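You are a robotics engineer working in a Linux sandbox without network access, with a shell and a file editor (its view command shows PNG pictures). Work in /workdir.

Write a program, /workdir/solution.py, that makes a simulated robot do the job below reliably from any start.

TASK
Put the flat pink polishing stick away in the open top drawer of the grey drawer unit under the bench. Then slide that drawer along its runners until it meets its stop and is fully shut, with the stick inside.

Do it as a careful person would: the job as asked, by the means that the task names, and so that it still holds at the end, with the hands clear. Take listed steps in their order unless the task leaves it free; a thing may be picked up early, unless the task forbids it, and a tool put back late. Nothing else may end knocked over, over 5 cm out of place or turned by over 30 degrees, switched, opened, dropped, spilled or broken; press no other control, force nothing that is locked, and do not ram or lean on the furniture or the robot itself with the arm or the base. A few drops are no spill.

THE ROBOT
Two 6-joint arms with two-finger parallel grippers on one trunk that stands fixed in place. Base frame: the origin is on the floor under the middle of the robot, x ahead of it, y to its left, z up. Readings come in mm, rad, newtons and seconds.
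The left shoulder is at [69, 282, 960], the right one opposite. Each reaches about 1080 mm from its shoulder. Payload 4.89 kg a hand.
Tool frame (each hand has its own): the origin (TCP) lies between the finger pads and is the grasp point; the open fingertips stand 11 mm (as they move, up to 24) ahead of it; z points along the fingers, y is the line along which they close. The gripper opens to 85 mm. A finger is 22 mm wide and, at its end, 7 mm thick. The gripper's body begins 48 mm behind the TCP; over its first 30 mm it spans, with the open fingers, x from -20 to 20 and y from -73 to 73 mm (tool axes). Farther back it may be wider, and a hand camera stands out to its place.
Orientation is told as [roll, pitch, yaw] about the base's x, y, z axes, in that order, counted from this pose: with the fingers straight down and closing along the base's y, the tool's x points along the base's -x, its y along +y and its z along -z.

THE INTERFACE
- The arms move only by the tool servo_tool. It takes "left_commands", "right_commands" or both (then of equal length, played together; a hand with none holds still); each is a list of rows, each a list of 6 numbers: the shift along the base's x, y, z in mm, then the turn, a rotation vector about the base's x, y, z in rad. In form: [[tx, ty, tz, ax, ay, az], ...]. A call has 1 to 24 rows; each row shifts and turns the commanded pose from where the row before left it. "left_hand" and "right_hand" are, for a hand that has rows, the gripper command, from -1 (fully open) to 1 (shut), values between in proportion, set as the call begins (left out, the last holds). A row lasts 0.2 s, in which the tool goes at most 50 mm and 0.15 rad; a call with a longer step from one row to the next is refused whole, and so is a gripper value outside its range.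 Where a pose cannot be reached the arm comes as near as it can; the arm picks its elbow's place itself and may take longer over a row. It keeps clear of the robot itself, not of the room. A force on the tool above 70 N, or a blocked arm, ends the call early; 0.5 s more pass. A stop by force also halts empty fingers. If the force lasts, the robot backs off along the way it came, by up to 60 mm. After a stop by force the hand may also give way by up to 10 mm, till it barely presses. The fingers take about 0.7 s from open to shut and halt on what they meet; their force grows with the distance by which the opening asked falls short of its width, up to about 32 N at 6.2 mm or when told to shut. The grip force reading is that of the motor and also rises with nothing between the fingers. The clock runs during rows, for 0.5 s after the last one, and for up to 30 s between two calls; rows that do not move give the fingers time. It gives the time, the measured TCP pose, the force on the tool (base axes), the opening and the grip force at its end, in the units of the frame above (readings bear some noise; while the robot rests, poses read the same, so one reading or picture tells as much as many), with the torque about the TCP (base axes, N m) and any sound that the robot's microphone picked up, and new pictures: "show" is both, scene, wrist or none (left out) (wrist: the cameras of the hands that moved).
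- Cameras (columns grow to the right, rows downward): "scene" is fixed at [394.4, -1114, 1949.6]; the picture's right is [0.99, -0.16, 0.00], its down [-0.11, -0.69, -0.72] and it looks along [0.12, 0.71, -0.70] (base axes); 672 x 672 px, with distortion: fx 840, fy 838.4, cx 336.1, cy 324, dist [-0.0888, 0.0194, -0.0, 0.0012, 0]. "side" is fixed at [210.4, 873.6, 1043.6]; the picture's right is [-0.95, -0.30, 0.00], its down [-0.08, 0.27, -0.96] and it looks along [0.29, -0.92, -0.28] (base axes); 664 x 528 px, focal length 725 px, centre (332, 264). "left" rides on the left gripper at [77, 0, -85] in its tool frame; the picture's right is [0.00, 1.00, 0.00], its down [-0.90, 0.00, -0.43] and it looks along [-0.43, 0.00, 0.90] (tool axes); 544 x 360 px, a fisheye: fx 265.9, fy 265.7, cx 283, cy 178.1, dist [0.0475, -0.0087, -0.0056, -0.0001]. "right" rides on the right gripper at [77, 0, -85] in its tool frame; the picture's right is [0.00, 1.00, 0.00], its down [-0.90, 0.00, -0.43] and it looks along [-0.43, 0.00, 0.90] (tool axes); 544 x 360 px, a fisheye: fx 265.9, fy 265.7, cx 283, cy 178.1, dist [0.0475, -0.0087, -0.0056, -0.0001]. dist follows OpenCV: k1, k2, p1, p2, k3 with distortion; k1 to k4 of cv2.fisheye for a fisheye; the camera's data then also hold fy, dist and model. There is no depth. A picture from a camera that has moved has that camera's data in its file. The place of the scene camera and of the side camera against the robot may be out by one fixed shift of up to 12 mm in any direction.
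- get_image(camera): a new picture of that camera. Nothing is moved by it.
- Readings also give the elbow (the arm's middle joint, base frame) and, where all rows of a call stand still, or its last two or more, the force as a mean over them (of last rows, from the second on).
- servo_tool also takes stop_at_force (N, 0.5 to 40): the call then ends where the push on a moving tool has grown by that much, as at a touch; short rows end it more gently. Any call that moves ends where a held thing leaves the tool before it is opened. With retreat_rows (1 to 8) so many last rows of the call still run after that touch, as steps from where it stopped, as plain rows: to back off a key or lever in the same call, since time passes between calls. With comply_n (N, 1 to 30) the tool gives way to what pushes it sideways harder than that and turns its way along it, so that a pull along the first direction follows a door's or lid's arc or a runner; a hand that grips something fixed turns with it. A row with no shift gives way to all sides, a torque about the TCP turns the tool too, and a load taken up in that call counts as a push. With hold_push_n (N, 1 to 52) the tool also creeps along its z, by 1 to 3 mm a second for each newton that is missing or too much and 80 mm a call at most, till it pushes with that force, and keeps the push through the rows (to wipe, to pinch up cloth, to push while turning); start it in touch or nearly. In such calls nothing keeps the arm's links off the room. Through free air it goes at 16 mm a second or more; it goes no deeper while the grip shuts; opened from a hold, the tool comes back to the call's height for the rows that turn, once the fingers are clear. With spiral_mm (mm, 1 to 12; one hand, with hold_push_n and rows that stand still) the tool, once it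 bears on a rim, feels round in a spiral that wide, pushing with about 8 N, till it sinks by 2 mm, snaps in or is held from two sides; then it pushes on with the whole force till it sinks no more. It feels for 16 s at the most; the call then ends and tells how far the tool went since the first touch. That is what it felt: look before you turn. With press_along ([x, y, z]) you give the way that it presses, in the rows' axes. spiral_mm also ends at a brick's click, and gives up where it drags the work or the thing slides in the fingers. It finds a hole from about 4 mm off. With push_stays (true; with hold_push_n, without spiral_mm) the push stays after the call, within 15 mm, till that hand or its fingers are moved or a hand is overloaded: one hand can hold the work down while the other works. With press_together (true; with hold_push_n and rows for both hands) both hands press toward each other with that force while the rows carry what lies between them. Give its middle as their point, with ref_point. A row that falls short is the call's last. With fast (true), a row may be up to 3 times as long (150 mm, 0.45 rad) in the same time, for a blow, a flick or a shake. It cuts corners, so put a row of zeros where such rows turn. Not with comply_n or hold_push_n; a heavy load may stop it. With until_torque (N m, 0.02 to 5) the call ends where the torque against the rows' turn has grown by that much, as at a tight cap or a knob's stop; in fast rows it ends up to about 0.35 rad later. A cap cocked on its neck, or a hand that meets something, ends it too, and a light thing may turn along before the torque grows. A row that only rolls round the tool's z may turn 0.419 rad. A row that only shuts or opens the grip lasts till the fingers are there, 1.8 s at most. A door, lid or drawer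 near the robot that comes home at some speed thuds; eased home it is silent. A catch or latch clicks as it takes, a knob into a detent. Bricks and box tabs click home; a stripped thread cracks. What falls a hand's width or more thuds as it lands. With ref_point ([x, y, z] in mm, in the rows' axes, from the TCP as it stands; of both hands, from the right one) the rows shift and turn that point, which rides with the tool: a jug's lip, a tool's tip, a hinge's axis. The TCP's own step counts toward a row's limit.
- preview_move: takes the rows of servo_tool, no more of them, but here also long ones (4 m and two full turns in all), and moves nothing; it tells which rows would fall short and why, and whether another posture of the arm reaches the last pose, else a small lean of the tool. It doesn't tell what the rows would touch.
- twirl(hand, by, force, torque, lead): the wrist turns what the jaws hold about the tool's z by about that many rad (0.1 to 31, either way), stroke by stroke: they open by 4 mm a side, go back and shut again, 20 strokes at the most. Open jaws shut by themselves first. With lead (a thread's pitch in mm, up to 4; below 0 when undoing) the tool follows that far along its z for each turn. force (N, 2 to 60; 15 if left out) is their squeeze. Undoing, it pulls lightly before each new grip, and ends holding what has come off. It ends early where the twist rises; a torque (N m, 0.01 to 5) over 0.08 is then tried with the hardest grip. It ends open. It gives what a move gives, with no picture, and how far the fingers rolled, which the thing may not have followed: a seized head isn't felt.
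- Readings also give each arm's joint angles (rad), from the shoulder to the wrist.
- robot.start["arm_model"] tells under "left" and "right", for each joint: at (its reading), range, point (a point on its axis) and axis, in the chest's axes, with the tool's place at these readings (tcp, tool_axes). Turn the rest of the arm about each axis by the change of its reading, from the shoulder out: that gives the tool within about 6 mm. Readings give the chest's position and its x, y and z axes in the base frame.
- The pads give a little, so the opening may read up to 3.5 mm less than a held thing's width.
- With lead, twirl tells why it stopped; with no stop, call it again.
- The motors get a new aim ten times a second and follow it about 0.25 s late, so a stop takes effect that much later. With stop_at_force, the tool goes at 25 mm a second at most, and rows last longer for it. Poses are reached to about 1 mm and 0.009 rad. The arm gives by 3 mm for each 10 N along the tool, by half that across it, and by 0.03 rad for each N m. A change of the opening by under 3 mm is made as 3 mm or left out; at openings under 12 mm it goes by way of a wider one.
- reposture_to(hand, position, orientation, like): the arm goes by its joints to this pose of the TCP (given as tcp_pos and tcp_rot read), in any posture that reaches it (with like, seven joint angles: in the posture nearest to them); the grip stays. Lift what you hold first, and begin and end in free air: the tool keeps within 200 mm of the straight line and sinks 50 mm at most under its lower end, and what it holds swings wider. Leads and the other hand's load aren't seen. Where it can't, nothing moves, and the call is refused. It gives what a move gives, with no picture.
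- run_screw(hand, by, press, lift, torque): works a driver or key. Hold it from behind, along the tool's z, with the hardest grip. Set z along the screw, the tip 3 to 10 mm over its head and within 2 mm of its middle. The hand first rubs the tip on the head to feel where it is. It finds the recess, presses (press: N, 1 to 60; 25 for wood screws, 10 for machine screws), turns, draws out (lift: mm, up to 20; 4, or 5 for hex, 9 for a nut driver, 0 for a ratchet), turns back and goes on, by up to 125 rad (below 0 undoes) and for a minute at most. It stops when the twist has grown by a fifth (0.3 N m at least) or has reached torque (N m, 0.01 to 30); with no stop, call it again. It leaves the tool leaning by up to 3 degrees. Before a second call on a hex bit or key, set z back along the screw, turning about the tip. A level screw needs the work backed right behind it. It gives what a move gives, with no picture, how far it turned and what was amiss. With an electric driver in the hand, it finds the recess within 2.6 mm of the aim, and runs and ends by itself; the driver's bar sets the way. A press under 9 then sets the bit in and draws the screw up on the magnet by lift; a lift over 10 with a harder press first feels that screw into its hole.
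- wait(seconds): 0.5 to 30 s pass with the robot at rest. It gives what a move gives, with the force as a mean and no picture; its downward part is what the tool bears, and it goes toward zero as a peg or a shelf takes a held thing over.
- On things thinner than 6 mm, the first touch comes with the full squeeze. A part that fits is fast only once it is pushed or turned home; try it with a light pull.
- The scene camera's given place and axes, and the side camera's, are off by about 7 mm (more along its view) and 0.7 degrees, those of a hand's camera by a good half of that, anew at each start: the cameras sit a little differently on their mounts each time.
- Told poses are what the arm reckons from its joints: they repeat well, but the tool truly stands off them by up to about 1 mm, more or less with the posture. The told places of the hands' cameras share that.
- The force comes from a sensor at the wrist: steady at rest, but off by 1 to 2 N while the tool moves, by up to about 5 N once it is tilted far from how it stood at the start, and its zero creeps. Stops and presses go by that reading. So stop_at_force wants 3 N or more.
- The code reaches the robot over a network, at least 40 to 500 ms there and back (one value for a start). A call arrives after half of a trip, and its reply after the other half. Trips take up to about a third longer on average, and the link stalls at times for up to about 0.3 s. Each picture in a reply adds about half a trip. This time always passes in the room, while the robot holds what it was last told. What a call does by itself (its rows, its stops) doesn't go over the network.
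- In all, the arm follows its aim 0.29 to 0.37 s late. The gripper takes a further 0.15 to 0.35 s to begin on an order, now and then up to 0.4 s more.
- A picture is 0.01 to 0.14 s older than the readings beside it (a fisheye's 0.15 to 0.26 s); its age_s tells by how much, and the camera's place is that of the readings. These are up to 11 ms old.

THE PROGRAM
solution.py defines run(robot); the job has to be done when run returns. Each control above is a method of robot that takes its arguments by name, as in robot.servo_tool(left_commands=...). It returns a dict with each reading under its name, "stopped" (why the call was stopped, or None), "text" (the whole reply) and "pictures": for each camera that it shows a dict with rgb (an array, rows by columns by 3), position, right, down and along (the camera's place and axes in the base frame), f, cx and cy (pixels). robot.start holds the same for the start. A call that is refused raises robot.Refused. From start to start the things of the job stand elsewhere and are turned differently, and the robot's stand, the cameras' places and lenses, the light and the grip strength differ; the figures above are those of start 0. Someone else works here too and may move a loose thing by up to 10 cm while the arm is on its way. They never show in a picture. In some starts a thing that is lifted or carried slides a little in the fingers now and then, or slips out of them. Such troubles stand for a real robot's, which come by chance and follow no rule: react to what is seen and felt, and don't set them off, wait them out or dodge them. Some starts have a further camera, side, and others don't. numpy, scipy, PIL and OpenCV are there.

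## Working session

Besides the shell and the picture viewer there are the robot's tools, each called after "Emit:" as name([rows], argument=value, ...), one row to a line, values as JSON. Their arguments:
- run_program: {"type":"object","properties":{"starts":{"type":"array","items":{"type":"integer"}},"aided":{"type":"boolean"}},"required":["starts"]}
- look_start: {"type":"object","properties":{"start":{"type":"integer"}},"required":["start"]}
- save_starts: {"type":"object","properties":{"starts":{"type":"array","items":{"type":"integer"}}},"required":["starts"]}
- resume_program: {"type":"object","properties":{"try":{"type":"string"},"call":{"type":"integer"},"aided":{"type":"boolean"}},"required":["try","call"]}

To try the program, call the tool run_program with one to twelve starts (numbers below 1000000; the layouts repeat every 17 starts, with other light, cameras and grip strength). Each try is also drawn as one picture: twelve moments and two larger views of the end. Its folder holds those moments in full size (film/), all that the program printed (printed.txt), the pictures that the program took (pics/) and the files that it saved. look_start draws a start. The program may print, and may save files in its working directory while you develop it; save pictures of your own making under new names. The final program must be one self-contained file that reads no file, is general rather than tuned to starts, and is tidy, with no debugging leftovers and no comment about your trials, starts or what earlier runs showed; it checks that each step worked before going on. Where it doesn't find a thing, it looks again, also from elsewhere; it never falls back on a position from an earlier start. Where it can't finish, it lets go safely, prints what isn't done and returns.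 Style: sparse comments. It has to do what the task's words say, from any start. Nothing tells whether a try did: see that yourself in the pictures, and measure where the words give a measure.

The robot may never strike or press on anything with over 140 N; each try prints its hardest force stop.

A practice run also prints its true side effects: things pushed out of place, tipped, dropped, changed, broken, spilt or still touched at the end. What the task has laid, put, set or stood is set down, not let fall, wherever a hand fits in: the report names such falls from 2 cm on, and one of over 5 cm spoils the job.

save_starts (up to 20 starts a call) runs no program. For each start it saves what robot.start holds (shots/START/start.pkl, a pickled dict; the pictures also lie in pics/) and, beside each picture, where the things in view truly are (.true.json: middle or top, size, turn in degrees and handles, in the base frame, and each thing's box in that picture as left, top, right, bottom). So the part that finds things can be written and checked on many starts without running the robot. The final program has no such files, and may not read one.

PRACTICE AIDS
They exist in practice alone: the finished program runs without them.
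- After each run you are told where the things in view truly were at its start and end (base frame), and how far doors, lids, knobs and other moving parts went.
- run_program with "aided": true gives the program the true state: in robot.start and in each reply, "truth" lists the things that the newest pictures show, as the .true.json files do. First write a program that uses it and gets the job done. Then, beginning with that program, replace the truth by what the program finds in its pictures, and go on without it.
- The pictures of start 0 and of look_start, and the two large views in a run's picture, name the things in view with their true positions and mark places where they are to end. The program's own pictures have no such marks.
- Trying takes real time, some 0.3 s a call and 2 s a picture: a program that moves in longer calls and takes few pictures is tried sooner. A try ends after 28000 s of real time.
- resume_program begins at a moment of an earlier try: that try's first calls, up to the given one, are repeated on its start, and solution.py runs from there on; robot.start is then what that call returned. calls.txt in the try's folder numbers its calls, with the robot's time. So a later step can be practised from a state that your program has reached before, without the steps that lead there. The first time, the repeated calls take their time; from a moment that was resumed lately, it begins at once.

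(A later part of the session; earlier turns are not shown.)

View /workdir/pics/m15679.png

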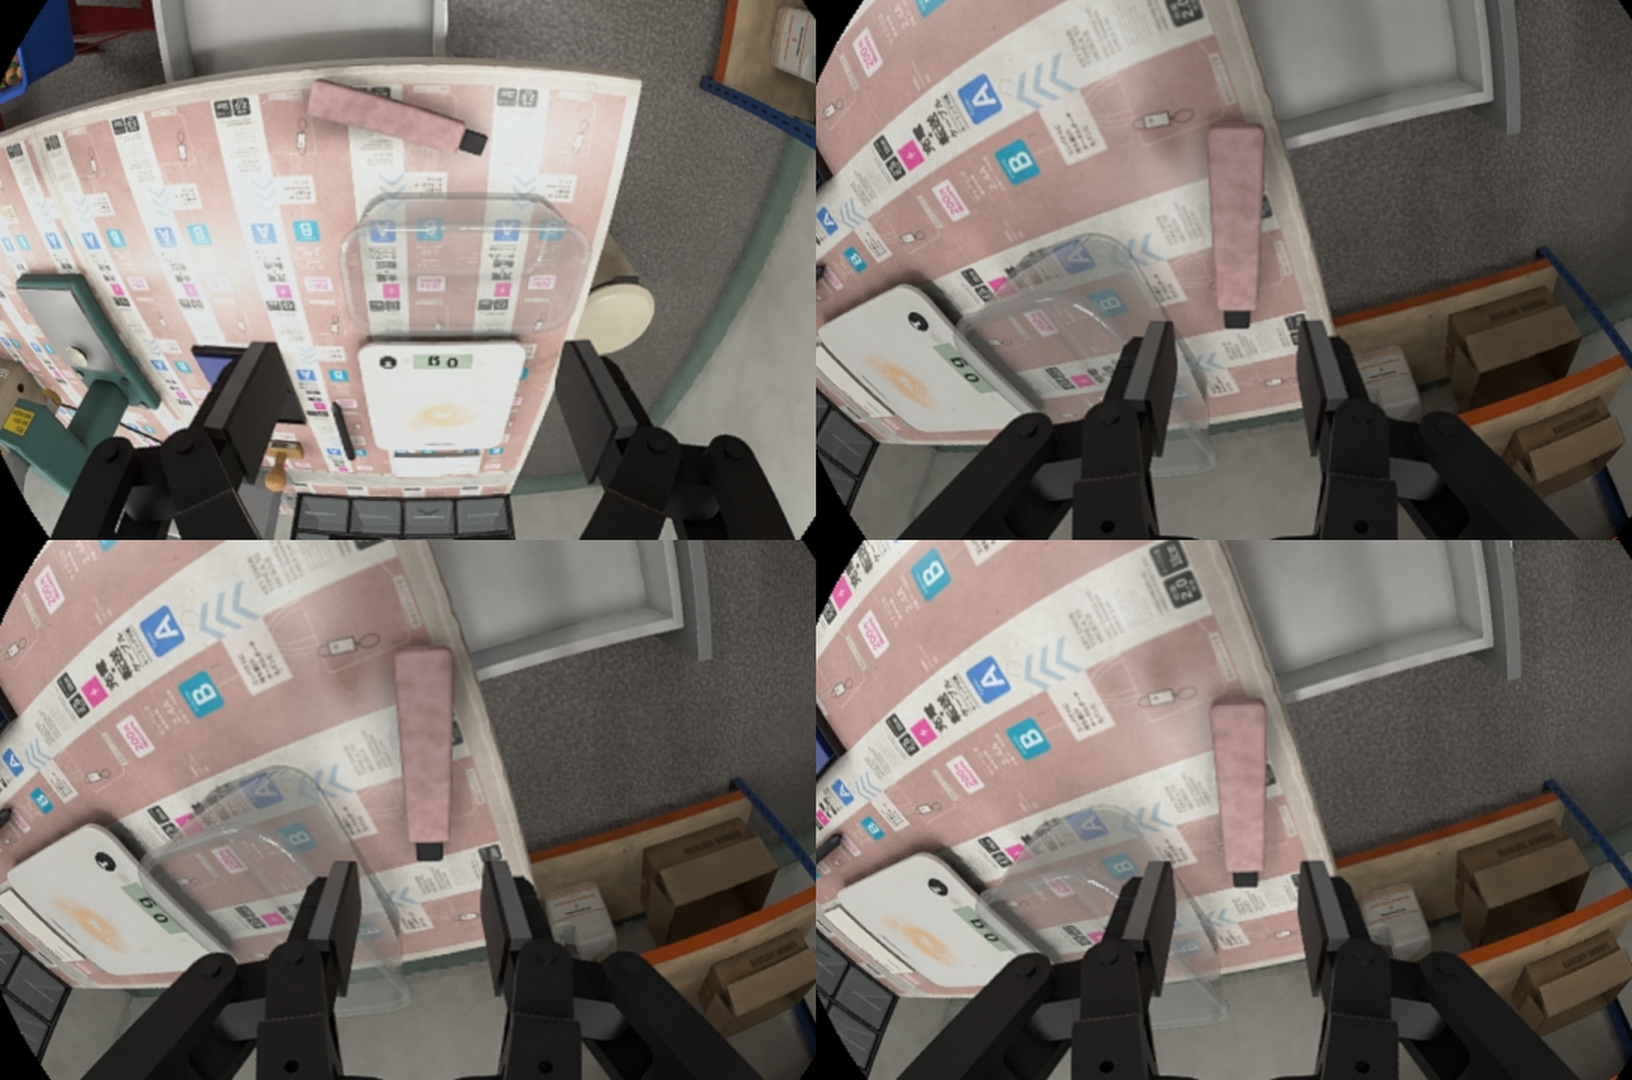

